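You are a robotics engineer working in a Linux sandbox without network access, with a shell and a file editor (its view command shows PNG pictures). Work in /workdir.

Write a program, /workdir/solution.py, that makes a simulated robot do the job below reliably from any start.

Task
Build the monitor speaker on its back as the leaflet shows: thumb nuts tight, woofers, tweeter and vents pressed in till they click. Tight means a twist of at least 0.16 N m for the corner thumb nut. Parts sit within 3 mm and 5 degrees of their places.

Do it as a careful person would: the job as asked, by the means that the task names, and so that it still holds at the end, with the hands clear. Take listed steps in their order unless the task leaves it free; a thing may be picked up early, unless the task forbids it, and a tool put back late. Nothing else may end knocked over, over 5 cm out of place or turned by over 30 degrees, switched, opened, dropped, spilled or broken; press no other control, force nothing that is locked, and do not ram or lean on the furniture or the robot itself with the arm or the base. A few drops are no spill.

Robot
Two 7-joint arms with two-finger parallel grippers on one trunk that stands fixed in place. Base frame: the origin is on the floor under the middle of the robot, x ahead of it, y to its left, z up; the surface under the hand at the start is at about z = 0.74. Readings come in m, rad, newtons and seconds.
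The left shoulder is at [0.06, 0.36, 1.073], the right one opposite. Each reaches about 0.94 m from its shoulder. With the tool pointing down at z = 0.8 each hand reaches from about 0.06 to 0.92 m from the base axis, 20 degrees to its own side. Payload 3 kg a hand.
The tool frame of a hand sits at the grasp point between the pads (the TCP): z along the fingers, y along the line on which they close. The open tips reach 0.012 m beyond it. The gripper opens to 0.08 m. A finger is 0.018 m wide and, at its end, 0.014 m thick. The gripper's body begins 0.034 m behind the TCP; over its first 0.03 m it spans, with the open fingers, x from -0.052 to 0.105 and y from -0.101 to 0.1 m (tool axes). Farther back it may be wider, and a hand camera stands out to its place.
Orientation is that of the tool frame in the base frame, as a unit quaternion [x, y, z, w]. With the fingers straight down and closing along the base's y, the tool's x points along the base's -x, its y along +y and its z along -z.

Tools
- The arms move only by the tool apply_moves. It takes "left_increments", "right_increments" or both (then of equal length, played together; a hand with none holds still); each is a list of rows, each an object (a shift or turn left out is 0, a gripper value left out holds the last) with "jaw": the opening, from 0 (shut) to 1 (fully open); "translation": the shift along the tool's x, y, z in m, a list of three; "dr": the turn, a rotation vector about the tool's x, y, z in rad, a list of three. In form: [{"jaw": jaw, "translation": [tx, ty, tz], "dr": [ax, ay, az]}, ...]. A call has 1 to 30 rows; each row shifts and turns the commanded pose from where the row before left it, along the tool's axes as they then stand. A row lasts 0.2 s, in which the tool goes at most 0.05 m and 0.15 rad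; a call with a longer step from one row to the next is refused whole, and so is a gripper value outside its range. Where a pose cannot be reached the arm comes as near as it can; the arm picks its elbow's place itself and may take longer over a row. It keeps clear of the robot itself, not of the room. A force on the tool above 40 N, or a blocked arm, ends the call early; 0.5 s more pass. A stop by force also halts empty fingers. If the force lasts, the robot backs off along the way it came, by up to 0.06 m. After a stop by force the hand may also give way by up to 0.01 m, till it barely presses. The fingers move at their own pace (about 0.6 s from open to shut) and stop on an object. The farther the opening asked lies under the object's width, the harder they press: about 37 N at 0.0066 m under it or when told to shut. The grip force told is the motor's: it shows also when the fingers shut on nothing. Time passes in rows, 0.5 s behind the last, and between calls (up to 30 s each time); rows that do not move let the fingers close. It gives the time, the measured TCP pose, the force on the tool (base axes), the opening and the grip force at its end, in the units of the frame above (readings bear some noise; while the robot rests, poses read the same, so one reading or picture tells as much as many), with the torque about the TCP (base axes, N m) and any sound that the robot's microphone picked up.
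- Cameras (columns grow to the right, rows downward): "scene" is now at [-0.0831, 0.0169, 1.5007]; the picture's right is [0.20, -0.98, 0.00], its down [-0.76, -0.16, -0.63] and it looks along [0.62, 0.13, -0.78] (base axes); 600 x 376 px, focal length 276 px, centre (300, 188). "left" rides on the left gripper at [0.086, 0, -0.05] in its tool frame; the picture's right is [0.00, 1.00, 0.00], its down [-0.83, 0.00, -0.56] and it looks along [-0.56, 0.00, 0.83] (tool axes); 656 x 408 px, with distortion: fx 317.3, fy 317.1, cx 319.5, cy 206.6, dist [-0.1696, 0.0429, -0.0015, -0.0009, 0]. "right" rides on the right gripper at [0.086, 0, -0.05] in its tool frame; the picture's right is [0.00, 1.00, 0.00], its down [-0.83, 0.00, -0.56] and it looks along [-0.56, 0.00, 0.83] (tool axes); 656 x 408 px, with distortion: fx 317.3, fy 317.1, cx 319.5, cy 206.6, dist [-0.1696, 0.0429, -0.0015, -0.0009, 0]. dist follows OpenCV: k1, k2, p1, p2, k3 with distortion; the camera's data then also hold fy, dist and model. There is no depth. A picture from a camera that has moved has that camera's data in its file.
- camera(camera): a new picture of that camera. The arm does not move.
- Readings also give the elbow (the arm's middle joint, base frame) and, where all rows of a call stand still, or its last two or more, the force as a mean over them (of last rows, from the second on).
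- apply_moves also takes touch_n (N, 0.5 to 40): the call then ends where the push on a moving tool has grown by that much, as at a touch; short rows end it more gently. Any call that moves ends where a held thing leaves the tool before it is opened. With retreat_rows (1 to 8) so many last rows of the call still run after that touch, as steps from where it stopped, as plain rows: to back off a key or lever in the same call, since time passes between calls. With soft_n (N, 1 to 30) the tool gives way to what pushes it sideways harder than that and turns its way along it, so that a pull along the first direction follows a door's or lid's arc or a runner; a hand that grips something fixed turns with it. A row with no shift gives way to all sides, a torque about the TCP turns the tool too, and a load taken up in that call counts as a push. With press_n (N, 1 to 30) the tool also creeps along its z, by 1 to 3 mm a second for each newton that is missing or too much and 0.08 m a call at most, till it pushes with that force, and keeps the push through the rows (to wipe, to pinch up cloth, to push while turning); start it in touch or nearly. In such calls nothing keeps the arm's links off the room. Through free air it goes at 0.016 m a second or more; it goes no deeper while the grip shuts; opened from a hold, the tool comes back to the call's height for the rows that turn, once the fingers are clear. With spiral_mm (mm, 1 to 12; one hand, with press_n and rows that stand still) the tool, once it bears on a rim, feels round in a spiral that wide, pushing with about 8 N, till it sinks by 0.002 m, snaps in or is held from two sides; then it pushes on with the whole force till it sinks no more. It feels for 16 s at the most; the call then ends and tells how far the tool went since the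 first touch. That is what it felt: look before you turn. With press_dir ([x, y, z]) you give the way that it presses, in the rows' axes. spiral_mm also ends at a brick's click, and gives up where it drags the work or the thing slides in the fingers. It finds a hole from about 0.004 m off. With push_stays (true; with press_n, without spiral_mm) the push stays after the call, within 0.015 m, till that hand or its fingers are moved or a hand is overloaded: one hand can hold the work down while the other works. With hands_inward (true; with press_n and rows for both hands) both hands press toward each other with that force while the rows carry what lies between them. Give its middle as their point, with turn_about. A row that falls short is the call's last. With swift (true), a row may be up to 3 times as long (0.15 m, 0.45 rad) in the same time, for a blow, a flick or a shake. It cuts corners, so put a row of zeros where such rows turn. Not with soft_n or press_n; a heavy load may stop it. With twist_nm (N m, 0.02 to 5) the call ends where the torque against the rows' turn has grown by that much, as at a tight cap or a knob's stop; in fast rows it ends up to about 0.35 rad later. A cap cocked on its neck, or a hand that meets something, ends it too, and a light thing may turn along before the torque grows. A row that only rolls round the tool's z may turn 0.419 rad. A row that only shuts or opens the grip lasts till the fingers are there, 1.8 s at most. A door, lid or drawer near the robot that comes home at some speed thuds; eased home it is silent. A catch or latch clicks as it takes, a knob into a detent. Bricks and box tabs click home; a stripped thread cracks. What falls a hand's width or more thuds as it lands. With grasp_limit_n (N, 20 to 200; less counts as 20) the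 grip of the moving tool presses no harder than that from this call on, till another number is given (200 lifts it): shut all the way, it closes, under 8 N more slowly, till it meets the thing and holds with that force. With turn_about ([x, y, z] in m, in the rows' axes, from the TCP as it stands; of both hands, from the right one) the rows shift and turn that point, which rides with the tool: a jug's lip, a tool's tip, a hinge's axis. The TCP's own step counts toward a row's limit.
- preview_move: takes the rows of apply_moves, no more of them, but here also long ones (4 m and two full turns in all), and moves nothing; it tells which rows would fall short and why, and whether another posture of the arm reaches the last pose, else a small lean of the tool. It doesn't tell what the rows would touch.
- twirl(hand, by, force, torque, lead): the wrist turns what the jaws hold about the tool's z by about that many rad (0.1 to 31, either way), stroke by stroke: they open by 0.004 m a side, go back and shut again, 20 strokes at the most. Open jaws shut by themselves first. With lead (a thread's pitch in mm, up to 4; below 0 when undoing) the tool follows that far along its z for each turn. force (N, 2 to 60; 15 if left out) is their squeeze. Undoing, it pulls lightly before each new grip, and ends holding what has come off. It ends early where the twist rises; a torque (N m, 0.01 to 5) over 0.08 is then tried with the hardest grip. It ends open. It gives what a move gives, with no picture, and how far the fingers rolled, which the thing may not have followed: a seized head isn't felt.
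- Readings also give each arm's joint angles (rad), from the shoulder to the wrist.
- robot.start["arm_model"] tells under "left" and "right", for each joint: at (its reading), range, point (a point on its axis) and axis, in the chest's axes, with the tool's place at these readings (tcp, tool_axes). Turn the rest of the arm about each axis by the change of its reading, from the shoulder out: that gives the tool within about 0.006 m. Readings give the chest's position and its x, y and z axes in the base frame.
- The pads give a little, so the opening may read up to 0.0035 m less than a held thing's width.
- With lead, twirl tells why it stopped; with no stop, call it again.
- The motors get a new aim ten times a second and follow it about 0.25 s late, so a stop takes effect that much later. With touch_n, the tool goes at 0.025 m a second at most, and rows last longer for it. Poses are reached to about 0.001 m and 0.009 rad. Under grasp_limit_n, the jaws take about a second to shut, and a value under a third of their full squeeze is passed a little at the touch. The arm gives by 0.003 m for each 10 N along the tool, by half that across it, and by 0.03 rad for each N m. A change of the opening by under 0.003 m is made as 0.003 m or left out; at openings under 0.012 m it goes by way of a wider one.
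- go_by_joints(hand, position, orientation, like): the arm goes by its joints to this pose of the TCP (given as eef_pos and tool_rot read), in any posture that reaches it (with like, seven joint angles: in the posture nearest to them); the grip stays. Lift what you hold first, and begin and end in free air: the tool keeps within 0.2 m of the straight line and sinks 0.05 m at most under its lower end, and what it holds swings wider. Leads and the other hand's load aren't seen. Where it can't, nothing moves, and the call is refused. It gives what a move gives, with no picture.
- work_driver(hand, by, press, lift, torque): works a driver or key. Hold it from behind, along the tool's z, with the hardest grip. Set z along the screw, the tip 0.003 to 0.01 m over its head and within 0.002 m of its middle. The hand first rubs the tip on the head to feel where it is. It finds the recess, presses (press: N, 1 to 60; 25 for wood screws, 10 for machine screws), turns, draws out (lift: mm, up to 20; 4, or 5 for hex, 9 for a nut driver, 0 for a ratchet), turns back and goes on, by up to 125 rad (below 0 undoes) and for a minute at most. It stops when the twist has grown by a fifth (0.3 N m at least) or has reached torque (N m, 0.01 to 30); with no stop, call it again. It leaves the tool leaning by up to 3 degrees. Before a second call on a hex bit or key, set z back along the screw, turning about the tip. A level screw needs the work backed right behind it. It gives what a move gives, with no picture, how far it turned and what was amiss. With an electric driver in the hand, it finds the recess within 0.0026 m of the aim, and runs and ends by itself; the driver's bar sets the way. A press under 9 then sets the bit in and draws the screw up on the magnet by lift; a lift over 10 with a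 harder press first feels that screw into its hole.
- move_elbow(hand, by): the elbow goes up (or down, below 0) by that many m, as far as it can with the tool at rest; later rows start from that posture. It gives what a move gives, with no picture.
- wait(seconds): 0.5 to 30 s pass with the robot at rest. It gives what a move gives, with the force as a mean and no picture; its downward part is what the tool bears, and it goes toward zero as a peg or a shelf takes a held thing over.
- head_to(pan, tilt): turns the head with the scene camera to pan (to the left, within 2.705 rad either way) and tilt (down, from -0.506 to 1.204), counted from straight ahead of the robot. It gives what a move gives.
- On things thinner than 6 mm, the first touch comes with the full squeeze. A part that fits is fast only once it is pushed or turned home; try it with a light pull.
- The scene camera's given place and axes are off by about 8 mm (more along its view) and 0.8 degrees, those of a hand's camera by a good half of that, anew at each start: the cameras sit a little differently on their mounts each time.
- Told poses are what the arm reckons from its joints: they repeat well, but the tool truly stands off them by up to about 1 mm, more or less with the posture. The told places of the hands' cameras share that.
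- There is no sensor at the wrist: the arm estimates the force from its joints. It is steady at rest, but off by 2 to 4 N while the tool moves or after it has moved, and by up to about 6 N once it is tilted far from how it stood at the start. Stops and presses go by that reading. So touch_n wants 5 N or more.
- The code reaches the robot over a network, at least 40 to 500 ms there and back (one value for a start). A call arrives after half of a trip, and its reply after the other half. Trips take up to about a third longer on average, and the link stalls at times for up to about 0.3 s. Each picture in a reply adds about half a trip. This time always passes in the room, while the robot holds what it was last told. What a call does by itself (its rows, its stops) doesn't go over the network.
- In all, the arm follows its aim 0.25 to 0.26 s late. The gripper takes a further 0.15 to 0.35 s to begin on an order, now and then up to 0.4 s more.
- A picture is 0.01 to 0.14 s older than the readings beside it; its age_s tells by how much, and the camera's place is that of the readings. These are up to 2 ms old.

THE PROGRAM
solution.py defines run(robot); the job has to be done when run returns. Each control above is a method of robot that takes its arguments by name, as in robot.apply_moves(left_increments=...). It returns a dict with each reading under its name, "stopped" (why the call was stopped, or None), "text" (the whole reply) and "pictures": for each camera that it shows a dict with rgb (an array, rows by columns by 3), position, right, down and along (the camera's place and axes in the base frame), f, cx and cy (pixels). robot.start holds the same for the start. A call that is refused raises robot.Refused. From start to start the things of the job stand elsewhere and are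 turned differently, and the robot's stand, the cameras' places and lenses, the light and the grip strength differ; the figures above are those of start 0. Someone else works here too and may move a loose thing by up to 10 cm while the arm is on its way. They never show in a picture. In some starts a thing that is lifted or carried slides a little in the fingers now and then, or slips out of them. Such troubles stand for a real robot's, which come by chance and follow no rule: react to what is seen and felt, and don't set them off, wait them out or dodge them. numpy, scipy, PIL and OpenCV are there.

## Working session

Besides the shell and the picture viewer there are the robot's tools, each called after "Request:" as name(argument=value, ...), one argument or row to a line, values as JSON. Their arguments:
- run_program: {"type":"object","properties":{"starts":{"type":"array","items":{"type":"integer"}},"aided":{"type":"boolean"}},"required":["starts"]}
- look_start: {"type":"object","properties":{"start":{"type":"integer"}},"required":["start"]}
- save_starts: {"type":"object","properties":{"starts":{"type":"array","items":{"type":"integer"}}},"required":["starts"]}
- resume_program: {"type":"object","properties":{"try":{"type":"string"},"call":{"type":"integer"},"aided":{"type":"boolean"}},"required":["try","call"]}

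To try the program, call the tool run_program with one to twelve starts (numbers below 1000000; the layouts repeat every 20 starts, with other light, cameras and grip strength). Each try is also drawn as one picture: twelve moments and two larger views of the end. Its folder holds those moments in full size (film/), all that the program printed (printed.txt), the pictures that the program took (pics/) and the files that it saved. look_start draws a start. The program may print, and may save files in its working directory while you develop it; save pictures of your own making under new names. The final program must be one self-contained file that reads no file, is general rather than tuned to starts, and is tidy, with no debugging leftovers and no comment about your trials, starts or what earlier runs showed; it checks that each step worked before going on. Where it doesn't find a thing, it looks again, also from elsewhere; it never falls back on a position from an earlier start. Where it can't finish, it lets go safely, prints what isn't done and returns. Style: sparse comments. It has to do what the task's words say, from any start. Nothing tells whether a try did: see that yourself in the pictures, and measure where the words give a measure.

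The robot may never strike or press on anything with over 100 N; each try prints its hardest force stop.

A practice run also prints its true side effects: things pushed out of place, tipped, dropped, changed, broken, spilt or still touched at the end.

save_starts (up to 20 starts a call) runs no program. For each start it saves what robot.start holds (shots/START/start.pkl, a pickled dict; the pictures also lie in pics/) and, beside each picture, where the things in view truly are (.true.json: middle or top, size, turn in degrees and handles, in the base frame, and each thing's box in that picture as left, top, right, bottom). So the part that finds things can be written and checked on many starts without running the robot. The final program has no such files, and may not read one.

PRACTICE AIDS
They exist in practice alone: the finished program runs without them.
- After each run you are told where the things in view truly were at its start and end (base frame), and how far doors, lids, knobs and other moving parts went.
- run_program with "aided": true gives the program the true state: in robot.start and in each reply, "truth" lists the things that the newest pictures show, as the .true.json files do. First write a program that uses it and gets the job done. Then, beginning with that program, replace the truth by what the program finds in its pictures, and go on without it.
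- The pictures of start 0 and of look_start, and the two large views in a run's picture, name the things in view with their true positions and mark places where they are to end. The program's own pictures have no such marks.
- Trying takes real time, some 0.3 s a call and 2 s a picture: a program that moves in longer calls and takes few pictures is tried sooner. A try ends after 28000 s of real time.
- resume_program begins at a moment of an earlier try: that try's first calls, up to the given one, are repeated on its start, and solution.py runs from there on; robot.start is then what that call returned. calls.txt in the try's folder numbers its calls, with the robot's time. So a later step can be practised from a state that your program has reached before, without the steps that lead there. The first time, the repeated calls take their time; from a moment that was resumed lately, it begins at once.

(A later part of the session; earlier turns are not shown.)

Request:
run_program(
  starts=[100,101,102,103,104,105,106,107,108,109],
)

```text
start 100: the program ran to its end; ended at 665 s after 351 calls; force stops 0; side effects: none; picture: runs/020_start100/film.png
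truly, at the start (base frame, m): speaker frame middle [0.597, 0.145, 0.792], turned -88.0 degrees; crossover board middle [0.411, -0.139, 0.75], turned -90.0 degrees; damping pad middle [0.418, 0.45, 0.755], turned -132.0 degrees; damping pad middle [0.455, 0.349, 0.755], turned -44.0 degrees; long side board middle [0.612, 0.385, 0.783], turned -90.0 degrees; long side board middle [0.657, 0.385, 0.783], turned -90.0 degrees; short side board middle [0.567, 0.443, 0.783], turned -90.0 degrees; short side board middle [0.567, 0.327, 0.783], turned -90.0 degrees; front baffle middle [0.457, 0.13, 0.758], turned -90.0 degrees; corner thumb nut middle [0.552, -0.277, 0.747], turned 38.0 degrees; corner thumb nut middle [0.451, -0.292, 0.747], turned 34.0 degrees; corner thumb nut middle [0.367, 0.045, 0.747], turned 25.0 degrees; tweeter middle [0.738, 0.262, 0.752], turned 12.0 degrees; bass vent middle [0.599, -0.017, 0.751], turned -67.0 degrees; bass vent middle [0.622, -0.183, 0.751], turned 139.0 degrees; woofer middle [0.72, -0.052, 0.759], turned -163.0 degrees
truly, at the end (base frame, m): speaker frame middle [0.597, 0.145, 0.792], turned -88.0 degrees; crossover board middle [0.598, 0.144, 0.764], turned -88.0 degrees; damping pad middle [0.6, 0.083, 0.769], turned -88.0 degrees; damping pad middle [0.593, 0.208, 0.769], turned -88.0 degrees; long side board middle [0.646, 0.148, 0.789], turned -88.0 degrees; long side board middle [0.548, 0.143, 0.789], turned -88.0 degrees; short side board middle [0.598, 0.445, 0.769], turned -90.0 degrees; short side board middle [0.602, 0.041, 0.789], turned 3.0 degrees; front baffle middle [0.457, 0.13, 0.758], turned -90.0 degrees; corner thumb nut middle [0.552, -0.277, 0.747], turned 38.0 degrees; corner thumb nut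 middle [0.451, -0.292, 0.747], turned 34.0 degrees; corner thumb nut middle [0.367, 0.045, 0.747], turned 25.0 degrees; corner thumb nut middle [0.43, -0.037, 0.747], turned -29.0 degrees; tweeter middle [0.738, 0.262, 0.752], turned 12.0 degrees; bass vent middle [0.599, -0.017, 0.751], turned -67.0 degrees; bass vent middle [0.622, -0.183, 0.751], turned 139.0 degrees
short side board: it does not sit right
short side board: it did not go into its slots
short side board: the fingers missed the short side board
short side board: the fingers missed the short side board
short side board: the fingers missed the short side board
short side board: the fingers missed the short side board
stopped: the fingers missed the short side board
not done: a short side board is not fitted; a short side board is not fitted; a front baffle is not fitted; a thumb nut is not fitted; a thumb nut is not fitted; a thumb nut is not fitted; a thumb nut is not fitted; a tweeter is not fitted; a bass vent is not fitted; a bass vent is not fitted; a woofer is not fitted; a woofer is not fitted

start 101: the program ran to its end; ended at 1539 s after 735 calls; force stops 1, the hardest at 40 N; side effects: none; picture: runs/020_start101/film.png
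truly, at the start (base frame, m): speaker frame middle [0.623, 0.115, 0.792], turned -92.0 degrees; crossover board middle [0.49, -0.041, 0.75], turned -168.0 degrees; damping pad middle [0.409, 0.465, 0.755], turned -172.0 degrees; damping pad middle [0.414, 0.367, 0.755], turned -94.0 degrees; long side board middle [0.568, 0.387, 0.783], turned -66.0 degrees; long side board middle [0.609, 0.406, 0.783], turned -66.0 degrees; short side board middle [0.503, 0.423, 0.783], turned -66.0 degrees; short side board middle [0.55, 0.316, 0.783], turned -66.0 degrees; front baffle middle [0.457, 0.13, 0.758], turned -90.0 degrees; corner thumb nut middle [0.412, -0.183, 0.747], turned -137.0 degrees; corner thumb nut middle [0.45, -0.295, 0.747], turned -77.0 degrees; corner thumb nut middle [0.384, -0.118, 0.747], turned -84.0 degrees; corner thumb nut middle [0.452, -0.114, 0.747], turned 20.0 degrees; tweeter middle [0.736, -0.181, 0.752], turned 55.0 degrees; bass vent middle [0.663, -0.229, 0.751], turned -112.0 degrees; bass vent middle [0.567, -0.237, 0.751], turned -135.0 degrees
truly, at the end (base frame, m): speaker frame middle [0.623, 0.122, 0.792], turned -93.0 degrees; long side board middle [0.575, 0.124, 0.789], turned -93.0 degrees; short side board middle [0.618, 0.018, 0.789], turned -3.0 degrees; short side board middle [0.629, 0.225, 0.789], turned -3.0 degrees; front baffle middle [0.623, 0.121, 0.828], turned -93.0 degrees; corner thumb nut middle [0.666, 0.015, 0.84], turned -170.0 degrees; corner thumb nut middle [0.568, 0.021, 0.84], turned -77.0 degrees; corner thumb nut middle [0.581, 0.228, 0.84], turned -56.0 degrees; corner thumb nut middle [0.678, 0.223, 0.84], turned 33.0 degrees; tweeter middle [0.623, 0.121, 0.829], turned 86.0 degrees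; bass vent middle [0.587, 0.123, 0.822], turned -18.0 degrees; bass vent middle [0.659, 0.119, 0.822], turned 0.0 degrees; woofer middle [0.627, 0.183, 0.823], turned -172.0 degrees; woofer middle [0.62, 0.059, 0.822], turned -122.0 degrees; white piano key middle [0.473, -0.515, 0.752], turned -88.0 degrees; black piano key middle [0.493, -0.463, 0.752], turned -90.0 degrees
damping pad: it does not sit right
damping pad: it does not sit right
damping pad: the damping pad slipped out of the fingers
woofer: it does not sit right
woofer: it is out of reach
woofer: it is out of reach
woofer: it is out of reach
woofer: it is out of reach
woofer: it is out of reach
stopped: it is out of reach
not done: a woofer is not fitted

start 102: the program ran to its end; ended at 209 s after 94 calls; force stops 0; side effects: none; picture: runs/020_start102/film.png
truly, at the start (base frame, m): speaker frame middle [0.499, 0.034, 0.792], turned -87.0 degrees; crossover board middle [0.314, -0.159, 0.75], turned -129.0 degrees; damping pad middle [0.599, 0.217, 0.755], turned -27.0 degrees; damping pad middle [0.342, 0.288, 0.755], turned 168.0 degrees; long side board middle [0.467, 0.303, 0.783], turned -89.0 degrees; long side board middle [0.512, 0.304, 0.783], turned -89.0 degrees; short side board middle [0.42, 0.36, 0.783], turned -89.0 degrees; short side board middle [0.423, 0.244, 0.783], turned -89.0 degrees; front baffle middle [0.344, 0.029, 0.758], turned -94.0 degrees; corner thumb nut middle [0.631, -0.189, 0.747], turned -1.0 degrees; corner thumb nut middle [0.358, -0.286, 0.747], turned -24.0 degrees; corner thumb nut middle [0.659, -0.239, 0.747], turned 93.0 degrees; corner thumb nut middle [0.54, -0.383, 0.747], turned -94.0 degrees; tweeter middle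 [0.482, -0.166, 0.752], turned -150.0 degrees; bass vent middle [0.412, -0.149, 0.751], turned 145.0 degrees; bass vent middle [0.481, -0.367, 0.751], turned -114.0 degrees
truly, at the end (base frame, m): speaker frame middle [0.499, 0.034, 0.792], turned -87.0 degrees; crossover board middle [0.498, 0.033, 0.764], turned -87.0 degrees; damping pad middle [0.599, 0.217, 0.755], turned -27.0 degrees; damping pad middle [0.342, 0.288, 0.755], turned 168.0 degrees; long side board middle [0.467, 0.303, 0.783], turned -89.0 degrees; long side board middle [0.512, 0.304, 0.783], turned -89.0 degrees; short side board middle [0.42, 0.36, 0.783], turned -89.0 degrees; short side board middle [0.423, 0.244, 0.783], turned -89.0 degrees; front baffle middle [0.344, 0.029, 0.758], turned -94.0 degrees; corner thumb nut middle [0.631, -0.189, 0.747], turned -1.0 degrees; corner thumb nut middle [0.358, -0.286, 0.747], turned -24.0 degrees; corner thumb nut middle [0.659, -0.239, 0.747], turned 93.0 degrees; corner thumb nut middle [0.54, -0.383, 0.747], turned -94.0 degrees; tweeter middle [0.482, -0.166, 0.752], turned -150.0 degrees; bass vent middle [0.412, -0.149, 0.751], turned 145.0 degrees; bass vent middle [0.481, -0.367, 0.751], turned -114.0 degrees
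damping pad: the left arm did not get where it was sent
damping pad: the left arm did not get where it was sent
damping pad: the left arm did not get where it was sent
damping pad: the left arm did not get where it was sent
damping pad: the left arm did not get where it was sent
damping pad: the left arm did not get where it was sent
stopped: the left arm did not get where it was sent
not done: a damping pad is not fitted; a damping pad is not fitted; a long side board is not fitted; a long side board is not fitted; a short side board is not fitted; a short side board is not fitted; a front baffle is not fitted; a thumb nut is not fitted; a thumb nut is not fitted; a thumb nut is not fitted; a thumb nut is not fitted; a tweeter is not fitted; a bass vent is not fitted; a bass vent is not fitted; a woofer is not fitted; a woofer is not fitted

start 103: the program ran to its end; ended at 175 s after 110 calls; force stops 0; side effects: none; picture: runs/020_start103/film.png
truly, at the start (base frame, m): speaker frame middle [0.634, 0.0, 0.792], turned -4.0 degrees; crossover board middle [0.412, -0.199, 0.75], turned 103.0 degrees; damping pad middle [0.454, 0.18, 0.755], turned -23.0 degrees; damping pad middle [0.62, 0.136, 0.755], turned 25.0 degrees; long side board middle [0.638, 0.301, 0.783], turned -83.0 degrees; long side board middle [0.683, 0.306, 0.783], turned -83.0 degrees; short side board middle [0.586, 0.352, 0.783], turned -83.0 degrees; short side board middle [0.601, 0.237, 0.783], turned -83.0 degrees; front baffle middle [0.434, -0.014, 0.758], turned -89.0 degrees; corner thumb nut middle [0.431, -0.29, 0.747], turned 92.0 degrees; corner thumb nut middle [0.333, -0.009, 0.747], turned -166.0 degrees; corner thumb nut middle [0.65, -0.342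, 0.747], turned -86.0 degrees; corner thumb nut middle [0.333, -0.22, 0.747], turned -8.0 degrees; tweeter middle [0.348, -0.296, 0.752], turned -135.0 degrees; bass vent middle [0.322, -0.113, 0.751], turned 168.0 degrees; bass vent middle [0.707, -0.165, 0.751], turned 179.0 degrees
truly, at the end (base frame, m): speaker frame middle [0.634, 0.0, 0.792], turned -4.0 degrees; crossover board middle [0.412, -0.199, 0.75], turned 103.0 degrees; damping pad middle [0.454, 0.18, 0.755], turned -23.0 degrees; damping pad middle [0.62, 0.136, 0.755], turned 25.0 degrees; long side board middle [0.638, 0.301, 0.783], turned -83.0 degrees; long side board middle [0.683, 0.306, 0.783], turned -83.0 degrees; short side board middle [0.586, 0.352, 0.783], turned -83.0 degrees; short side board middle [0.601, 0.237, 0.783], turned -83.0 degrees; front baffle middle [0.434, -0.014, 0.758], turned -89.0 degrees; corner thumb nut middle [0.431, -0.29, 0.747], turned 92.0 degrees; corner thumb nut middle [0.333, -0.009, 0.747], turned -166.0 degrees; corner thumb nut middle [0.65, -0.342, 0.747], turned -86.0 degrees; corner thumb nut middle [0.333, -0.22, 0.747], turned -8.0 degrees; tweeter middle [0.348, -0.296, 0.752], turned -135.0 degrees; bass vent middle [0.322, -0.113, 0.751], turned 168.0 degrees; bass vent middle [0.707, -0.165, 0.751], turned 179.0 degrees
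stopped: the front baffle was not found
not done: a crossover board is not fitted; a damping pad is not fitted; a damping pad is not fitted; a long side board is not fitted; a long side board is not fitted; a short side board is not fitted; a short side board is not fitted; a front baffle is not fitted; a thumb nut is not fitted; a thumb nut is not fitted; a thumb nut is not fitted; a thumb nut is not fitted; a tweeter is not fitted; a bass vent is not fitted; a bass vent is not fitted; a woofer is not fitted; a woofer is not fitted

start 104: the program ran to its end; ended at 859 s after 384 calls; force stops 0; side effects: none; picture: runs/020_start104/film.png
truly, at the start (base frame, m): speaker frame middle [0.628, 0.034, 0.792], turned 173.0 degrees; crossover board middle [0.444, -0.211, 0.75], turned -2.0 degrees; damping pad middle [0.698, 0.254, 0.755], turned -166.0 degrees; damping pad middle [0.386, 0.202, 0.755], turned -65.0 degrees; long side board middle [0.565, 0.3, 0.783], turned -94.0 degrees; long side board middle [0.61, 0.297, 0.783], turned -94.0 degrees; short side board middle [0.523, 0.36, 0.783], turned -94.0 degrees; short side board middle [0.516, 0.245, 0.783], turned -94.0 degrees; front baffle middle [0.393, 0.009, 0.758], turned -84.0 degrees; corner thumb nut middle [0.643, -0.368, 0.747], turned 44.0 degrees; corner thumb nut middle [0.732, -0.307, 0.747], turned -84.0 degrees; corner thumb nut middle [0.352, -0.346, 0.747], turned -133.0 degrees; corner thumb nut middle [0.432, -0.353, 0.747], turned 158.0 degrees; tweeter middle [0.369, -0.274, 0.752], turned -126.0 degrees; bass vent middle [0.327, -0.192, 0.751], turned -156.0 degrees; bass vent middle [0.504, -0.089, 0.751], turned -58.0 degrees
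truly, at the end (base frame, m): speaker frame middle [0.63, 0.031, 0.792], turned 173.0 degrees; crossover board middle [0.63, 0.031, 0.764], turned -7.0 degrees; long side board middle [0.636, 0.08, 0.789], turned -7.0 degrees; long side board middle [0.624, -0.017, 0.789], turned -7.0 degrees; short side board middle [0.733, 0.019, 0.789], turned -97.0 degrees; short side board middle [0.527, 0.044, 0.789], turned -97.0 degrees; front baffle middle [0.63, 0.031, 0.828], turned -7.0 degrees; corner thumb nut middle [0.727, -0.03, 0.84], turned 18.0 degrees; corner thumb nut middle [0.732, -0.307, 0.747], turned -84.0 degrees; corner thumb nut middle [0.352, -0.346, 0.747], turned -133.0 degrees; corner thumb nut middle [0.432, -0.353, 0.747], turned 158.0 degrees; tweeter middle [0.369, -0.274, 0.752], turned -126.0 degrees; bass vent middle [0.327, -0.192, 0.751], turned -156.0 degrees; bass vent middle [0.502, -0.09, 0.751], turned -121.0 degrees; woofer middle [0.705, -0.183, 0.759], turned -128.0 degrees; woofer middle [0.603, -0.11, 0.759], turned 177.0 degrees
crossover board: the crossover board slipped out of the fingers
damping pad: it does not sit right
damping pad: the fingers missed the damping pad
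front baffle: the fingers met something on their way to the front baffle
thumb nut: the left arm did not get where it was sent
thumb nut: the left arm did not get where it was sent
thumb nut: the left arm did not get where it was sent
thumb nut: the left arm did not get where it was sent
thumb nut: the left arm did not get where it was sent
thumb nut: the left arm did not get where it was sent
stopped: the left arm did not get where it was sent
not done: a thumb nut is not fitted; a thumb nut is not fitted; a thumb nut is not fitted; a tweeter is not fitted; a bass vent is not fitted; a bass vent is not fitted; a woofer is not fitted; a woofer is not fitted

start 105: the program ran to its end; ended at 2272 s after 1062 calls; force stops 1, the hardest at 40 N; side effects: none; picture: runs/020_start105/film.png
truly, at the start (base frame, m): speaker frame middle [0.653, 0.181, 0.792], turned -87.0 degrees; crossover board middle [0.453, 0.001, 0.75], turned 23.0 degrees; damping pad middle [0.797, 0.341, 0.755], turned -120.0 degrees; damping pad middle [0.467, 0.389, 0.755], turned -38.0 degrees; long side board middle [0.653, 0.429, 0.783], turned -81.0 degrees; long side board middle [0.697, 0.437, 0.783], turned -81.0 degrees; short side board middle [0.599, 0.48, 0.783], turned -81.0 degrees; short side board middle [0.617, 0.365, 0.783], turned -81.0 degrees; front baffle middle [0.507, 0.18, 0.758], turned -90.0 degrees; corner thumb nut middle [0.567, 0.007, 0.747], turned 179.0 degrees; corner thumb nut middle [0.769, 0.021, 0.747], turned 67.0 degrees; corner thumb nut middle [0.746, -0.05, 0.747], turned 56.0 degrees; corner thumb nut middle [0.44, -0.111, 0.747], turned 21.0 degrees; tweeter middle [0.774, 0.221, 0.752], turned 33.0 degrees; bass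 vent middle [0.479, -0.193, 0.751], turned -84.0 degrees; bass vent middle [0.546, -0.106, 0.751], turned 116.0 degrees
truly, at the end (base frame, m): speaker frame middle [0.641, 0.169, 0.792], turned -93.0 degrees; long side board middle [0.592, 0.171, 0.789], turned -93.0 degrees; short side board middle [0.647, 0.272, 0.789], turned -3.0 degrees; short side board middle [0.636, 0.065, 0.789], turned -3.0 degrees; front baffle middle [0.641, 0.169, 0.828], turned -93.0 degrees; corner thumb nut middle [0.598, 0.275, 0.84], turned 134.0 degrees; corner thumb nut middle [0.696, 0.27, 0.84], turned 13.0 degrees; corner thumb nut middle [0.586, 0.068, 0.84], turned -24.0 degrees; corner thumb nut middle [0.684, 0.062, 0.84], turned -18.0 degrees; tweeter middle [0.641, 0.169, 0.829], turned 135.0 degrees; bass vent middle [0.605, 0.171, 0.822], turned -168.0 degrees; bass vent middle [0.677, 0.167, 0.822], turned -171.0 degrees; woofer middle [0.637, 0.107, 0.822], turned 9.0 degrees; woofer middle [0.644, 0.231, 0.822], turned 93.0 degrees; top panel middle [0.47, -0.64, 0.758], turned -90.0 degrees; white piano key middle [0.523, -0.465, 0.752], turned -88.0 degrees
damping pad: the damping pad slipped out of the fingers
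damping pad: it does not sit right
damping pad: it does not sit right
damping pad: it does not sit right
damping pad: it does not sit right
damping pad: it does not sit right
damping pad: it does not sit right
long side board: it does not sit right
front baffle: the fingers met something on their way to the front baffle
front baffle: the fingers met something on their way to the front baffle
front baffle: the fingers met something on their way to the front baffle
front baffle: the fingers met something on their way to the front baffle
bass vent: it does not sit right
the speaker is built

start 106: the program ran to its end; ended at 1491 s after 622 calls; force stops 0; side effects: none; picture: runs/020_start106/film.png
truly, at the start (base frame, m): speaker frame middle [0.556, 0.059, 0.792], turned -90.0 degrees; crossover board middle [0.358, -0.164, 0.75], turned 95.0 degrees; damping pad middle [0.461, 0.377, 0.755], turned -57.0 degrees; damping pad middle [0.473, 0.27, 0.755], turned -41.0 degrees; long side board middle [0.61, 0.325, 0.783], turned -80.0 degrees; long side board middle [0.655, 0.333, 0.783], turned -80.0 degrees; short side board middle [0.556, 0.373, 0.783], turned -80.0 degrees; short side board middle [0.577, 0.259, 0.783], turned -80.0 degrees; front baffle middle [0.407, 0.08, 0.758], turned -90.0 degrees; corner thumb nut middle [0.644, -0.352, 0.747], turned 28.0 degrees; corner thumb nut middle [0.505, -0.127, 0.747], turned 14.0 degrees; corner thumb nut middle [0.588, -0.164, 0.747], turned -13.0 degrees; corner thumb nut middle [0.437, -0.368, 0.747], turned -107.0 degrees; tweeter middle [0.757, -0.13, 0.752], turned -128.0 degrees; bass vent middle [0.388, -0.075, 0.751], turned -15.0 degrees; bass vent middle [0.666,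 -0.189, 0.751], turned 119.0 degrees
truly, at the end (base frame, m): speaker frame middle [0.556, 0.052, 0.792], turned -93.0 degrees; long side board middle [0.507, 0.055, 0.789], turned -93.0 degrees; short side board middle [0.561, 0.156, 0.789], turned -3.0 degrees; short side board middle [0.551, -0.051, 0.789], turned -3.0 degrees; front baffle middle [0.557, 0.051, 0.828], turned -93.0 degrees; corner thumb nut middle [0.599, -0.054, 0.84], turned 39.0 degrees; corner thumb nut middle [0.512, 0.159, 0.84], turned -21.0 degrees; corner thumb nut middle [0.501, -0.049, 0.84], turned -29.0 degrees; corner thumb nut middle [0.61, 0.153, 0.84], turned -94.0 degrees; tweeter middle [0.557, 0.051, 0.829], turned -115.0 degrees; bass vent middle [0.593, 0.05, 0.822], turned 13.0 degrees; bass vent middle [0.521, 0.053, 0.822], turned 11.0 degrees; woofer middle [0.553, -0.01, 0.822], turned -138.0 degrees; woofer middle [0.56, 0.113, 0.823], turned 171.0 degrees; black piano key middle [0.443, -0.513, 0.752], turned -90.0 degrees; black piano key middle [0.443, -0.461, 0.752], turned -91.0 degrees
long side board: it does not sit right
woofer: it does not sit right
woofer: it is out of reach
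woofer: it is out of reach
woofer: it is out of reach
woofer: it is out of reach
woofer: it is out of reach
stopped: it is out of reach
not done: a woofer is not fitted

start 107: the program ran to its end; ended at 677 s after 437 calls; force stops 0; side effects: none; picture: runs/020_start107/film.png
truly, at the start (base frame, m): speaker frame middle [0.677, -0.041, 0.792], turned 121.0 degrees; crossover board middle [0.459, -0.166, 0.75], turned -78.0 degrees; damping pad middle [0.384, 0.273, 0.755], turned -59.0 degrees; damping pad middle [0.522, 0.257, 0.755], turned 23.0 degrees; long side board middle [0.654, 0.221, 0.783], turned -84.0 degrees; long side board middle [0.699, 0.226, 0.783], turned -84.0 degrees; short side board middle [0.604, 0.275, 0.783], turned -84.0 degrees; short side board middle [0.615, 0.159, 0.783], turned -84.0 degrees; front baffle middle [0.462, 0.011, 0.758], turned -105.0 degrees; corner thumb nut middle [0.643, -0.224, 0.747], turned 167.0 degrees; corner thumb nut middle [0.511, -0.262, 0.747], turned 31.0 degrees; corner thumb nut middle [0.479, -0.324, 0.747], turned 6.0 degrees; corner thumb nut middle [0.685, -0.384, 0.747], turned 155.0 degrees; tweeter middle [0.585, -0.214, 0.752], turned 62.0 degrees; bass vent middle [0.517, -0.468, 0.751], turned 98.0 degrees; bass vent middle [0.392, -0.269, 0.751], turned -48.0 degrees
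truly, at the end (base frame, m): speaker frame middle [0.674, -0.043, 0.792], turned 122.0 degrees; crossover board middle [0.674, -0.042, 0.764], turned -58.0 degrees; damping pad middle [0.708, -0.095, 0.769], turned -58.0 degrees; damping pad middle [0.641, 0.01, 0.769], turned -58.0 degrees; long side board middle [0.632, -0.069, 0.789], turned -58.0 degrees; long side board middle [0.715, -0.016, 0.789], turned -58.0 degrees; short side board middle [0.618, 0.045, 0.789], turned -148.0 degrees; short side board middle [0.73, -0.13, 0.789], turned -148.0 degrees; front baffle middle [0.462, 0.011, 0.758], turned -105.0 degrees; corner thumb nut middle [0.643, -0.224, 0.747], turned 167.0 degrees; corner thumb nut middle [0.511, -0.262, 0.747], turned 31.0 degrees; corner thumb nut middle [0.479, -0.324, 0.747], turned 6.0 degrees; corner thumb nut middle [0.685, -0.384, 0.747], turned 155.0 degrees; tweeter middle [0.585, -0.214, 0.752], turned 62.0 degrees; bass vent middle [0.517, -0.468, 0.751], turned 98.0 degrees; bass vent middle [0.392, -0.269, 0.751], turned -48.0 degrees
damping pad: it does not sit right
damping pad: it does not sit right
damping pad: it does not sit right
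damping pad: it does not sit right
damping pad: it does not sit right
damping pad: it does not sit right
front baffle: the fingers met something on their way to the front baffle
front baffle: the fingers met something on their way to the front baffle
front baffle: the fingers met something on their way to the front baffle
front baffle: the fingers met something on their way to the front baffle
front baffle: the fingers met something on their way to the front baffle
front baffle: the fingers met something on their way to the front baffle
stopped: the fingers met something on their way to the front baffle
not done: a front baffle is not fitted; a thumb nut is not fitted; a thumb nut is not fitted; a thumb nut is not fitted; a thumb nut is not fitted; a tweeter is not fitted; a bass vent is not fitted; a bass vent is not fitted; a woofer is not fitted; a woofer is not fitted

start 108: the program ran to its end; ended at 1665 s after 701 calls; force stops 0; side effects: none; picture: runs/020_start108/film.png
truly, at the start (base frame, m): speaker frame middle [0.563, 0.126, 0.792], turned -166.0 degrees; crossover board middle [0.524, -0.066, 0.75], turned -179.0 degrees; damping pad middle [0.359, 0.433, 0.755], turned 179.0 degrees; damping pad middle [0.378, 0.328, 0.755], turned 46.0 degrees; long side board middle [0.531, 0.339, 0.783], turned -88.0 degrees; long side board middle [0.576, 0.34, 0.783], turned -88.0 degrees; short side board middle [0.484, 0.395, 0.783], turned -88.0 degrees; short side board middle [0.489, 0.279, 0.783], turned -88.0 degrees; front baffle middle [0.359, 0.119, 0.758], turned -89.0 degrees; corner thumb nut middle [0.621, -0.162, 0.747], turned 175.0 degrees; corner thumb nut middle [0.366, -0.205, 0.747], turned 90.0 degrees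; corner thumb nut middle [0.294, -0.239, 0.747], turned 126.0 degrees; corner thumb nut middle [0.455, -0.067, 0.747], turned -123.0 degrees; tweeter middle [0.567, -0.288, 0.752], turned 178.0 degrees; bass vent middle [0.546, -0.154, 0.751], turned -74.0 degrees; bass vent middle [0.473, -0.334, 0.751], turned 177.0 degrees
truly, at the end (base frame, m): speaker frame middle [0.555, 0.129, 0.792], turned -167.0 degrees; long side board middle [0.544, 0.177, 0.789], turned 13.0 degrees; long side board middle [0.565, 0.081, 0.789], turned 13.0 degrees; short side board middle [0.656, 0.152, 0.789], turned -77.0 degrees; short side board middle [0.454, 0.106, 0.789], turned -77.0 degrees; front baffle middle [0.555, 0.128, 0.828], turned -167.0 degrees; corner thumb nut middle [0.443, 0.154, 0.84], turned -122.0 degrees; corner thumb nut middle [0.645, 0.199, 0.84], turned 75.0 degrees; corner thumb nut middle [0.667, 0.104, 0.84], turned 175.0 degrees; corner thumb nut middle [0.464, 0.058, 0.84], turned -140.0 degrees; tweeter middle [0.555, 0.128, 0.829], turned -153.0 degrees; bass vent middle [0.563, 0.093, 0.822], turned -92.0 degrees; bass vent middle [0.547, 0.163, 0.822], turned -89.0 degrees; woofer middle [0.494, 0.115, 0.823], turned -67.0 degrees; woofer middle [0.616, 0.142, 0.822], turned 96.0 degrees; black piano key middle [0.393, -0.513, 0.752], turned -90.0 degrees
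woofer: it does not sit right
woofer: it is out of reach
woofer: it is out of reach
woofer: it is out of reach
woofer: it is out of reach
woofer: it is out of reach
stopped: it is out of reach
not done: a woofer is not fitted

start 109: the program ran to its end; ended at 792 s after 459 calls; force stops 0; side effects: none; picture: runs/020_start109/film.png
truly, at the start (base frame, m): speaker frame middle [0.612, 0.069, 0.792], turned -87.0 degrees; crossover board middle [0.654, -0.215, 0.75], turned 80.0 degrees; damping pad middle [0.547, 0.435, 0.755], turned -177.0 degrees; damping pad middle [0.499, 0.353, 0.755], turned 116.0 degrees; long side board middle [0.703, 0.321, 0.783], turned -105.0 degrees; long side board middle [0.746, 0.309, 0.783], turned -105.0 degrees; short side board middle [0.674, 0.388, 0.783], turned -105.0 degrees; short side board middle [0.645, 0.276, 0.783], turned -105.0 degrees; front baffle middle [0.442, 0.112, 0.758], turned -96.0 degrees; corner thumb nut middle [0.458, -0.141, 0.747], turned -96.0 degrees; corner thumb nut middle [0.731, -0.323, 0.747], turned 116.0 degrees; corner thumb nut middle [0.375, -0.119, 0.747], turned 51.0 degrees; corner thumb nut middle [0.671, -0.091, 0.747], turned 127.0 degrees; tweeter middle [0.736, -0.089, 0.752], turned -37.0 degrees; bass vent middle [0.399, -0.192, 0.751], turned 3.0 degrees; bass vent middle [0.657, -0.318, 0.751], turned -140.0 degrees
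truly, at the end (base frame, m): speaker frame middle [0.611, 0.069, 0.792], turned -86.0 degrees; crossover board middle [0.611, 0.069, 0.764], turned 93.0 degrees; damping pad middle [0.615, 0.006, 0.769], turned -86.0 degrees; damping pad middle [0.608, 0.131, 0.769], turned 94.0 degrees; long side board middle [0.66, 0.072, 0.789], turned -86.0 degrees; long side board middle [0.562, 0.066, 0.789], turned -86.0 degrees; short side board middle [0.535, 0.267, 0.743], turned 61.0 degrees; short side board middle [0.618, -0.036, 0.789], turned 4.0 degrees; front baffle middle [0.442, 0.112, 0.758], turned -96.0 degrees; corner thumb nut middle [0.458, -0.141, 0.747], turned -96.0 degrees; corner thumb nut middle [0.731, -0.323, 0.747], turned 116.0 degrees; corner thumb nut middle [0.375, -0.119, 0.747], turned 51.0 degrees; corner thumb nut middle [0.671, -0.091, 0.747], turned 127.0 degrees; tweeter middle [0.736, -0.089, 0.752], turned -37.0 degrees; bass vent middle [0.399, -0.192, 0.751], turned 3.0 degrees; bass vent middle [0.657, -0.318, 0.751], turned -140.0 degrees
short side board: the frame is not where it was
short side board: the frame is not where it was
short side board: the frame is not where it was
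short side board: the frame is not where it was
short side board: it does not sit right
short side board: it does not sit right
short side board: the left arm did not get where it was sent
short side board: the frame is not where it was
short side board: the left arm did not get where it was sent
short side board: the short side board slipped out of the fingers
stopped: the short side board slipped out of the fingers
not done: a short side board is not fitted; a front baffle is not fitted; a thumb nut is not fitted; a thumb nut is not fitted; a thumb nut is not fitted; a thumb nut is not fitted; a tweeter is not fitted; a bass vent is not fitted; a bass vent is not fitted; a woofer is not fitted; a woofer is not fitted
```

```bash
cd /workdir; for s in 100 101 102 103 104 105 106 107 108 109; do echo "== $s $(tail -1 runs/020_start$s/log.txt)"; grep "PRINT inspect" runs/020_start$s/log.txt | cut -c15-100 | grep -v "^cross\|^front\|^tweet" | awk '{printf "%s | ", $0} END {print ""}' | sed 's/  */ /g; s/damping pad/pad/g; s/ side board//g' ; done
```

```text
== 100 real 1069
pad [ 0.6 -0.4 0. -0.4 0.1 -0.5] 0.3 1.0 72 | pad [-0. 0.9 0. -0.1 -0.1 -0.2] 0.1 1.0 72 | long [ 1.2 -0.3 -1. 0. 0.4 0.1] -0.4 0.65 111 | long [ 0.4 0.8 -0.1 0. 1. -0.1] 1.7 0.59 139 | short [ 4.6 0.4 -3.5 0.1 0.1 0. ] -3.5 0.74 96 | 
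== 101 real 2270
pad [ 3. 1.6 3.7 0.2 -6.4 0.2] 6.4 1.0 72 | pad [ 2.9 0.8 3.7 0.2 -6.2 -0. ] 6.3 1.0 72 | pad [-0.4 -0.1 0.8 1.1 0.1 -0.5] 1.4 1.0 72 | pad [ 0.1 0.3 0.8 0.9 -0.1 0. ] 1.2 1.0 72 | long [-0.4 -0. -1.4 0. 0. 0. ] -1.4 0.63 97 | long [ 0. 0.2 -0.2 0. 0.5 -0. ] 0.7 0.68 127 | short [-0. 0.1 -0.2 0. -0.7 0. ] 0.3 0.59 46 | short [ 1.3 -0. 0.9 0. -2.1 0. ] 2.5 0.59 35 | bass vent [ 1.1 -0.1 2.2 -0.4 0.5 0. ] 2.4 1.0 32 | bass vent [ 1.2 -0.1 2.3 -0.4 0. -0. ] 2.4 0.81 26 | woofer [ 0.2 0.6 -0. 0.2 -0.1 0. ] 0.1 0.94 77 | woofer [ 0.9 -3.1 0.9 0.1 0. 0. ] 0.9 0.99 81 | 
== 102 real 280

== 103 real 210

== 104 real 1260
pad [-2.1 -0.2 3. -0.1 6.4 -0.1] 5.7 1.0 72 | pad [-0.3 0.6 0.4 0.1 -0. 0.4] 0.4 1.0 72 | pad [-2.3 -0.3 0.7 0.4 0. -0.1] 0.9 1.0 72 | long [ 2.4 0.7 -0.9 0.1 -0.1 -0. ] -0.7 0.7 143 | long [ 1.1 0. -0.8 0. 0. -0. ] -0.8 0.77 109 | short [-1.6 -0.2 -0.5 0. 0.1 0. ] -0.4 0.87 58 | short [ 1.2 0. -0.3 -0. 0.3 0. ] -0.0 0.78 74 | 
== 105 real 3017
pad [ 0.5 -2.6 2.5 -4.9 -0. -0.4] 4.9 1.0 72 | pad [-0.5 2.4 2.4 5. -0. -0.3] 4.9 1.0 72 | pad [0.6 2.4 2.7 5.3 0.1 0.1] 5.3 0.99 71 | pad [-0.3 -0. 0. -0.5 -0.2 -0.7] 0.3 1.0 72 | pad [ 0.3 -1.7 2. -0.2 -3. 0.3] 3.3 0.62 45 | pad [-2.3 0.6 3.2 0. 6.8 0. ] 6.0 1.0 72 | pad [-4. 0.9 2.9 -0. 6.5 -0.4] 5.7 1.0 72 | pad [-1.6 -0.4 0.1 0.1 -0.8 0.1] 0.5 1.0 72 | long [ 0. 0.1 -1.3 0.1 -0.1 0. ] -1.2 0.87 132 | long [ 2.7 0.7 -2.7 0.3 -0.1 0. ] -2.5 0.89 167 | long [ 0. 0.8 -0.5 0.3 0.4 0. ] 0.2 0.8 149 | short [-0. 0.4 0.3 0.1 0.1 0. ] 0.4 0.96 72 | short [-1.3 0. -0.5 0. -0.4 -0. ] -0.2 0.78 58 | bass vent [-2.9 -0.4 3.2 -0.4 2.2 0. ] 3.6 0.91 29 | bass vent [-1.6 0.2 -0.6 0.2 -0.1 0. ] -0.6 0.58 14 | bass vent [ 1.8 0.3 3.2 0.2 0.1 -0. ] 3.3 0.84 27 | woofer [ 0.2 0.7 0.7 -0.2 0.2 -0. ] 0.8 0.99 80 | woofer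 [-0.4 -0.2 0.8 0.1 -0.1 -0. ] 0.9 1.0 81 | 
== 106 real 2189
pad [-0.5 0.8 0.9 1. -0.1 0.1] 1.4 1.0 72 | pad [ 0.5 -0.4 0.5 1. -0.3 -0.5] 1.2 1.0 72 | long [ 0. 0.2 -0.8 0.1 -0. 0. ] -0.7 0.74 113 | long [ 2.6 -1. 2.8 -0.4 0.6 -0. ] 3.9 0.78 155 | long [-0.9 -1.3 2.4 -0.4 0.3 -0. ] 2.9 0.71 136 | short [ 0. 0.5 -0.3 0.1 -0.1 0. ] -0.2 0.83 65 | short [ 0. -0. -0.3 -0. 0.1 -0. ] -0.3 0.91 52 | bass vent [0.5 0.4 2. 0.1 0.7 0. ] 2.2 1.0 32 | bass vent [ 1.8 0.4 2.1 0.3 -0.5 -0. ] 2.2 0.81 26 | woofer [-0. 0.2 0.6 -0.1 -0.1 0. ] 0.7 0.98 80 | woofer [-3. -1.8 0.8 -0. -0. 0. ] 0.8 0.99 81 | 
== 107 real 987
pad [-0.6 3.1 2.7 4.6 -0. -0. ] 4.9 1.0 72 | pad [ 0.5 -0.4 0.2 0.2 -0.2 0. ] 0.4 0.99 71 | pad [-3. -0.5 2.7 -0.1 5.6 -0. ] 5.1 1.0 72 | pad [ 3. -1.4 1.7 -0.1 2.4 0.5] 2.8 0.71 51 | pad [ 4.5 -1.6 2.9 -0.2 -6.3 -0. ] 5.6 1.0 72 | pad [-4.9 -1.1 2.8 -0.3 6. 0.5] 5.4 1.0 72 | pad [ 4.7 -0.8 2.8 -0.1 -6.5 -0.2] 5.6 1.0 72 | pad [ 1.5 0.1 0.2 -0.1 -0.3 0. ] 0.3 1.0 72 | long [ 0. 0.2 -1.3 0.1 0. 0. ] -1.3 0.84 122 | long [ 0. 1. -1.5 0.3 -0.2 0. ] -1.2 0.92 172 | short [ 0.9 0. 0.6 0. -0. 0. ] 0.6 0.75 41 | short [ 0. 0. -0.3 -0. -0. 0. ] -0.3 0.89 50 | 
== 108 real 2490
pad [ 0.1 1. 0.2 -1. 0.2 -0. ] 0.7 1.0 72 | pad [-0.8 -3.5 1. 1.5 -0.7 -1.8] 2.0 0.54 39 | long [-0. 0.6 -0.4 0.2 0.1 0. ] -0.2 0.76 142 | long [-0. 0.3 -0.6 0.1 0.2 0. ] -0.3 0.95 145 | short [ 0. -0. 0. 0. 0.2 -0. ] 0.2 0.96 49 | short [-0. -0.1 -0.4 -0. 0.5 0. ] -0.0 0.78 59 | bass vent [1. 0.3 2.5 0.3 0.7 0. ] 2.7 1.0 32 | bass vent [-0.2 -0.2 2.4 -0.3 2.2 -0. ] 2.8 0.75 24 | woofer [ 0. 0.2 0.9 -0.1 -0. -0. ] 1.0 1.0 82 | woofer [ 1.3 2.5 0.9 -0.2 0.1 -0. ] 1.0 1.0 82 | 
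== 109 real 1266
pad [ 0.6 -0.8 0.2 -0.5 -0. 0.1] 0.5 1.0 72 | pad [-0.1 -0.8 0.2 -0.3 0.1 0.2] 0.4 1.0 72 | long [ 1.7 -0.3 1.7 0. -0.1 0.1] 2.0 0.55 102 | long [ 1.7 -0.5 0.8 -0.2 -0.2 -0. ] 1.3 0.49 100 | short [-0. -0.1 -0.3 -0. 0.4 -0. ] -0.0 0.71 53 | short [ 4.2 0.1 -0.4 -0. 0.1 0. ] -0.4 0.75 54 | short [-3.1 -0. -0.6 0. -0.9 0. ] 0.0 0.72 53 | 
```

```bash
cd /workdir && L() { sed -n "$2p" runs/020_start$1/log.txt | cut -c1-${3:-170}; }; grep -n "======" runs/020_start107/log.txt | head -4; awk '/====== .* damping/{c++} c==1' runs/020_start107/log.txt | head -50 | cut -c1-150
```

```text
50:====== 36 crossover board [0. 0.]
83:====== 58 damping pad [-63.   0.]
155:====== 110 damping pad [63.  0.]
365:====== 259 long side board [  0. -49.]
====== 58 damping pad [-63.   0.]
-- pick right damping pad 
  #59 114s r x3  [680.1 -44.8 930. ] 119.9 [-1. -1.  0.] g35.7 0N 
  #60 117s r x12  [384.1 270.7 928.6] 31.0 [-0. -1.  0.] g67.8 0N 
  #61 122s r x3 touch=12 [383.2 270.3 807.7] 31.4 [-1.  0.  1.] g67.8 0N 
 loc 21 damping pad [-4.5  -1.73  0.  ] [0.   0.   0.04] 0.99 n71
  #63 124s r x1 touch=12 [379.5 268.  782.9] 31.4 [-2. -0.  1.] g67.8 0N 
  #64 125s r x1  [379.8 269.  783.9] 31.4 [-3. -0.  0.] g67.8 0N 
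  #65 126s r x1  [379.6 269.  783.8] 31.0 [-2.  0.  1.] g67.8 0N 
  #66 126s r x1  [379.8 269.  783.9] 31.0 [-2.  0.  1.] g67.8 0N 
  #67 128s r x5 touch=8 [379.9 268.8 763.5] 31.0 [-1. -1.  1.] g67.8 0N 
  #68 129s r x1  [380.4 268.9 763.7] 31.0 [-2. -1.  2.] g42.1 1N 
  #69 130s r x1  [380.4 268.9 767.3] 30.9 [-1.  0. -0.] g42.1 1N stopped in row 1 (right hand): the held thing left the tool; the commanded pose is no
  #70 131s r x1 touch=9 [379.8 269.3 768. ] 30.9 [-2. -1.  0.] g42.1 2N 
  #71 132s r x1 grasp=200 [379.9 269.2 767.9] 30.9 [-2. -1.  0.] g34.0 6N 
  #72 133s r x3  [380.5 268.9 797.9] 30.9 [-1. -1. -0.] g33.9 6N 
-- approach right 
  #73 135s r x3  [380.  269.  929.6] 30.9 [-0. -0.  0.] g33.9 6N 
  #74 138s r x12  [711.2 -98.6 930. ] 30.6 [-2.  0.  2.] g33.9 6N 
 held 22 damping pad [-1.9 -0.7  4.6] [0.2 0.2 0.1] 0.66 n27
 loc 22 speaker frame [-5.75 -0.37 -1.16] [0.   0.   0.06] 0.77 n576
-- aim_at right   
  #76 144s r x3 touch=12 [704.1 -99.9 802.4] 30.6 [-0.  1.  1.] g33.9 5N 
 held 23 damping pad [-0.1  0.3 -0.5] [-0.1  0.5 -0.2] 0.93 n37
 loc 23 speaker frame [-0.2   1.03 -0.08] [ 0.  0. -0.] 0.48 n149
 loc 23 speaker frame [-0.08  1.2  -0.34] [0.   0.   0.01] 0.51 n158
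  #78 147s r x1 touch=12 [704.1 -99.  795.3] 30.5 [ 0. -1.  1.] g33.9 6N 
  #79 147s r x1  [704.1 -99.  795.3] 30.5 [-0. -1.  1.] g33.9 6N 
  #80 148s r x1  [703.  -99.2 795.1] 30.5 [ 0. -1.  0.] g33.9 6N 
  #81 149s r x1  [703.1 -99.4 795. ] 30.6 [-2. -0. -0.] g33.9 6N 
  #82 150s r x4 touch=7 [704.3 -98.6 783.1] 30.5 [-1. -1.  6.] g34.2 6N 
  #83 152s r x1 touch=7 [704.2 -99.2 781.9] 30.5 [-2. -2.  2.] g34.4 4N stopped in row 1 (right hand): the held thing left the tool; the commanded pos
  #84 153s r x1  [704.1 -99.1 782. ] 30.5 [-2. -1.  2.] g57.7 0N 
  #85 154s r x5  [703.9 -99.1 842.4] 30.5 [-2.  0.  2.] g57.7 0N 
-- inspect right damping pad  
 loc 24 speaker frame [-0.11  0.18 -0.72] [ 0.    0.   -0.04] 0.67 n361
 loc 24 damping pad [-2.34 -2.06  2.67] [-2.36  4.   -0.03] 1.00 n72
PRINT inspect damping pad [-0.6  3.1  2.7  4.6 -0.  -0. ] 4.9 1.0 72
PRINT damping pad: it does not sit right
-- pick right damping pad 
  #87 156s r x2  [704.1 -99.3 929. ] 30.5 [-1. -1. -1.] g57.7 0N 
  #88 159s r x12  [704.4 -99.1 929.4] 120.8 [-2. -0.  0.] g75.7 0N 
  #89 164s r x3 touch=12 [705.1 -99.1 824.9] 120.5 [-1.  0.  1.] g75.7 0N 
 loc 25 damping pad [ 6.17 -0.76  0.  ] [-0.    0.   -0.08] 0.99 n71
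  #91 166s r x1 touch=12 [710.6 -98.9 799.5] 120.6 [-2. -1.  0.] g75.7 0N 
  #92 166s r x1  [ 711.  -100.1  800.7] 120.6 [-1. -1.  0.] g75.7 0N 
  #93 168s r x5 touch=8 [711.3 -99.7 780.2] 120.5 [-0. -0.  2.] g75.7 0N 
  #94 169s r x1  [711.3 -99.7 780.4] 120.6 [-1. -0.  2.] g50.3 1N 
  #95 170s r x1  [ 711.  -100.1  783.7] 120.6 [-1.  1.  0.] g50.1 1N stopped in row 1 (right hand): the held thing left the tool; the commanded pose i
  #96 171s r x1 touch=9 [ 711.  -100.   783.7] 120.6 [-1.  1.  0.] g50.1 1N 
```

```bash
cd /workdir && sed -n 1,82p runs/020_start107/log.txt | grep -v "^  #.* x[0-9]" | cut -c1-150; for s in 100 101 102 104 105 106 107 108 109; do echo $s $(grep -- "   -> True \[" runs/020_start$s/log.txt | head -2 | cut -c11-); done; sed -n 1,70p runs/020_start103/log.txt | grep -v "^  #.* x[0-9]" | cut -c1-150
```

```text
-- calibrate right 
 loc 12 front baffle [8.55 1.77 1.82] [-0.27 -0.32 -0.19] 1.00 n281
 loc 12 front baffle [8.55 1.77 1.82] [-0.27 -0.32 -0.19] 1.00 n281
 loc 12 front baffle [8.55 1.77 1.82] [-0.27 -0.32 -0.19] 1.00 n281
 loc 12 front baffle [8.55 1.77 1.82] [-0.27 -0.32 -0.19] 1.00 n281
 loc 12 front baffle [0.01 0.01 0.03] [ 0.01 -0.03 -0.  ] 1.00 n281
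 loc 12 front baffle [0.01 0.01 0.03] [ 0.01 -0.03 -0.  ] 1.00 n281
 loc 12 front baffle [0.01 0.01 0.03] [ 0.01 -0.03 -0.  ] 1.00 n281
 loc 12 front baffle [0.01 0.01 0.03] [ 0.01 -0.03 -0.  ] 1.00 n281
   -> True [ 0.  -1.1  1.6] [-0.1 -0.3 -0.2]
-- calibrate left 
 loc 16 front baffle [ 3.68  2.71 -3.41] [-0.37 -0.15 -0.24] 1.00 n308
 loc 16 front baffle [ 3.68  2.71 -3.41] [-0.37 -0.15 -0.24] 1.00 n308
 loc 16 front baffle [ 3.68  2.71 -3.41] [-0.37 -0.15 -0.24] 1.00 n308
 loc 16 front baffle [ 3.68  2.71 -3.41] [-0.37 -0.15 -0.24] 1.00 n308
 loc 16 front baffle [-0.01  0.    0.  ] [-0.   -0.02 -0.  ] 1.00 n308
 loc 16 front baffle [-0.01  0.    0.  ] [-0.   -0.02 -0.  ] 1.00 n308
 loc 16 front baffle [-0.01  0.    0.  ] [-0.   -0.02 -0.  ] 1.00 n308
 loc 16 front baffle [-0.01  0.    0.  ] [-0.   -0.02 -0.  ] 1.00 n308
   -> True [ 0.   1.7 -2.5] [-0.3 -0.2 -0.1]
 find speaker frame 1 [([0.677, -0.043], 121)]
 find board rack 1 [([0.655, 0.219], -85)]
 find front baffle 1 [([0.457, 0.009], 75)]
 find woofer 2 [([0.608, -0.421], 1), ([0.628, -0.298], 2)]
 find crossover board 1 [([0.454, -0.168], 102)]
 find damping pad 2 [([0.385, 0.271], 121), ([0.523, 0.255], 23)]
 find tweeter 1 [([0.58, -0.217], 6)]
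 find bass vent 2 [([0.399, -0.285], 132), ([0.509, -0.452], -82)]
 find thumb nut 4 [([0.474, -0.327], -3), ([0.506, -0.264], 7), ([0.638, -0.226], 8), ([0.681, -0.386], -14)]
====== 36 crossover board [0. 0.]
-- pick right crossover board 
 loc 17 crossover board [ 6.34 -3.03  0.  ] [ 0.    0.   -0.02] 0.94 n134
-- approach right 
 held 18 crossover board [-0.4 -0.3 -0.8] [-0.  -0.7 -0.2] 0.86 n72
 loc 18 speaker frame [ 2.27 -1.66 -0.47] [ 0.    0.   -0.06] 0.87 n207
-- aim_at right   
 held 19 crossover board [-0.5 -0.4  0.2] [-0.1  1.1 -0.1] 0.76 n65
 loc 19 speaker frame [-0.01  0.6  -0.61] [ 0.    0.   -0.08] 0.77 n108
-- sway_down right   
   -> True [ 0.1 -0.1 16.8] [-0.1 -0.2 -0.2]
-- inspect right crossover board  
 loc 20 speaker frame [-0.09 -0.17 -0.69] [0.   0.   0.07] 0.84 n172
 loc 20 crossover board [ 0.05 -0.07  0.88] [-0.86  1.42  0.38] 0.72 n104
PRINT inspect crossover board [-0.1 -0.   0.9  1.7  0.   0.4] 1.9 0.72 104
100 [-0. -4.5 6.6] [-0.5 0.4 0.2] [ 0. -2.7 4. ] [-0.4 -0.2 -0.2]
101 [ 0. 1.3 -1.9] [-0.4 -0.1 -0.1] [-0. 0.1 -0.2] [-0.4 -0.5 -0.3]
102 [ 0. -3.7 5.4] [-0.1 -0.2 -0.1] [-0. -4.4 6.4] [0.3 0. 0. ]
104 [ 0. 5.9 -8.7] [-0.1 0.2 0.1] [ 0. -1.3 1.9] [-0.6 0.1 0.1]
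105 [ 0. -1.4 2. ] [0.4 0.5 0.4] [ 0. 4.1 -6.1] [-0.6 0.2 0.2]
106 [ 0. -1.3 2. ] [-0.2 0.2 0.1] [ 0. -0.4 0.6] [ 0. -0.1 -0. ]
107 [ 0. -1.1 1.6] [-0.1 -0.3 -0.2] [ 0. 1.7 -2.5] [-0.3 -0.2 -0.1]
108 [-0. 2.1 -3.2] [-0. 0.4 0.3] [ 0. -3.5 5.2] [ 0.4 -0.2 -0.1]
109 [ 0. -0.6 0.8] [-0.1 -0.2 -0.1] [ 0. -4. 5.9] [0. 0.1 0.1]
-- calibrate right 
 loc 12 front baffle [ 0.21 -9.29  2.9 ] [-0.22 -0.36  1.8 ] 0.34 n104
 loc 12 front baffle [ 3.39 -7.48  2.12] [ 0.63 -1.45  1.31] 0.24 n70
 loc 12 front baffle [ 3.73 -5.9  -0.72] [ 0.1  -0.02  1.52] 0.98 n291
 loc 12 front baffle [ 0.21 -9.29  2.9 ] [-0.22 -0.36  1.8 ] 0.34 n104
 loc 12 front baffle [ 3.39 -7.48  2.12] [ 0.63 -1.45  1.31] 0.24 n70
 loc 12 front baffle [ 3.73 -5.9  -0.72] [ 0.1  -0.02  1.52] 0.98 n291
 loc 12 front baffle [ 0.21 -9.29  2.9 ] [-0.22 -0.36  1.8 ] 0.34 n104
 loc 12 front baffle [ 3.39 -7.48  2.12] [ 0.63 -1.45  1.31] 0.24 n70
 loc 12 front baffle [ 3.73 -5.9  -0.72] [ 0.1  -0.02  1.52] 0.98 n291
 loc 12 front baffle [ 0.21 -9.29  2.9 ] [-0.22 -0.36  1.8 ] 0.34 n104
 loc 12 front baffle [ 3.39 -7.48  2.12] [ 0.63 -1.45  1.31] 0.24 n70
 loc 12 front baffle [ 3.73 -5.9  -0.72] [ 0.1  -0.02  1.52] 0.98 n291
 loc 12 front baffle [-0.02 -0.    0.  ] [ 0.01 -0.03 -0.01] 0.98 n291
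 loc 12 front baffle [-0.02 -0.    0.  ] [ 0.01 -0.03 -0.01] 0.98 n291
 loc 12 front baffle [-0.02 -0.    0.  ] [ 0.01 -0.03 -0.01] 0.98 n291
 loc 12 front baffle [-0.02 -0.    0.  ] [ 0.01 -0.03 -0.01] 0.98 n291
   -> True [-0.  -4.2  6. ] [-0.   0.1  0. ]
-- calibrate left 
 loc 16 front baffle [ 3.86 -6.37 -0.19] [0.91 1.35 1.29] 0.26 n73
 loc 16 front baffle [ 3.46 -0.97  2.73] [0.25 3.61 1.42] 0.18 n51
 loc 16 front baffle [ 4.29 -5.98  6.59] [-0.26 -0.02  1.35] 0.77 n221
 loc 16 front baffle [ 3.86 -6.37 -0.19] [0.91 1.35 1.29] 0.26 n73
 loc 16 front baffle [ 3.46 -0.97  2.73] [0.25 3.61 1.42] 0.18 n51
 loc 16 front baffle [ 4.29 -5.98  6.59] [-0.26 -0.02  1.35] 0.77 n221
 loc 16 front baffle [ 3.86 -6.37 -0.19] [0.91 1.35 1.29] 0.26 n73
 loc 16 front baffle [ 3.46 -0.97  2.73] [0.25 3.61 1.42] 0.18 n51
 loc 16 front baffle [ 4.29 -5.98  6.59] [-0.26 -0.02  1.35] 0.77 n221
 loc 16 front baffle [ 3.86 -6.37 -0.19] [0.91 1.35 1.29] 0.26 n73
 loc 16 front baffle [ 3.46 -0.97  2.73] [0.25 3.61 1.42] 0.18 n51
 loc 16 front baffle [ 4.29 -5.98  6.59] [-0.26 -0.02  1.35] 0.77 n221
   -> False [0. 0. 0.] [0. 0. 0.]
-- calibrate right 
 loc 28 front baffle [ 5.57 -4.24  0.07] [-0.02 -0.04  1.5 ] 0.97 n281
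 loc 28 front baffle [ 5.57 -4.24  0.07] [-0.02 -0.04  1.5 ] 0.97 n281
 loc 28 front baffle [ 5.57 -4.24  0.07] [-0.02 -0.04  1.5 ] 0.97 n281
```

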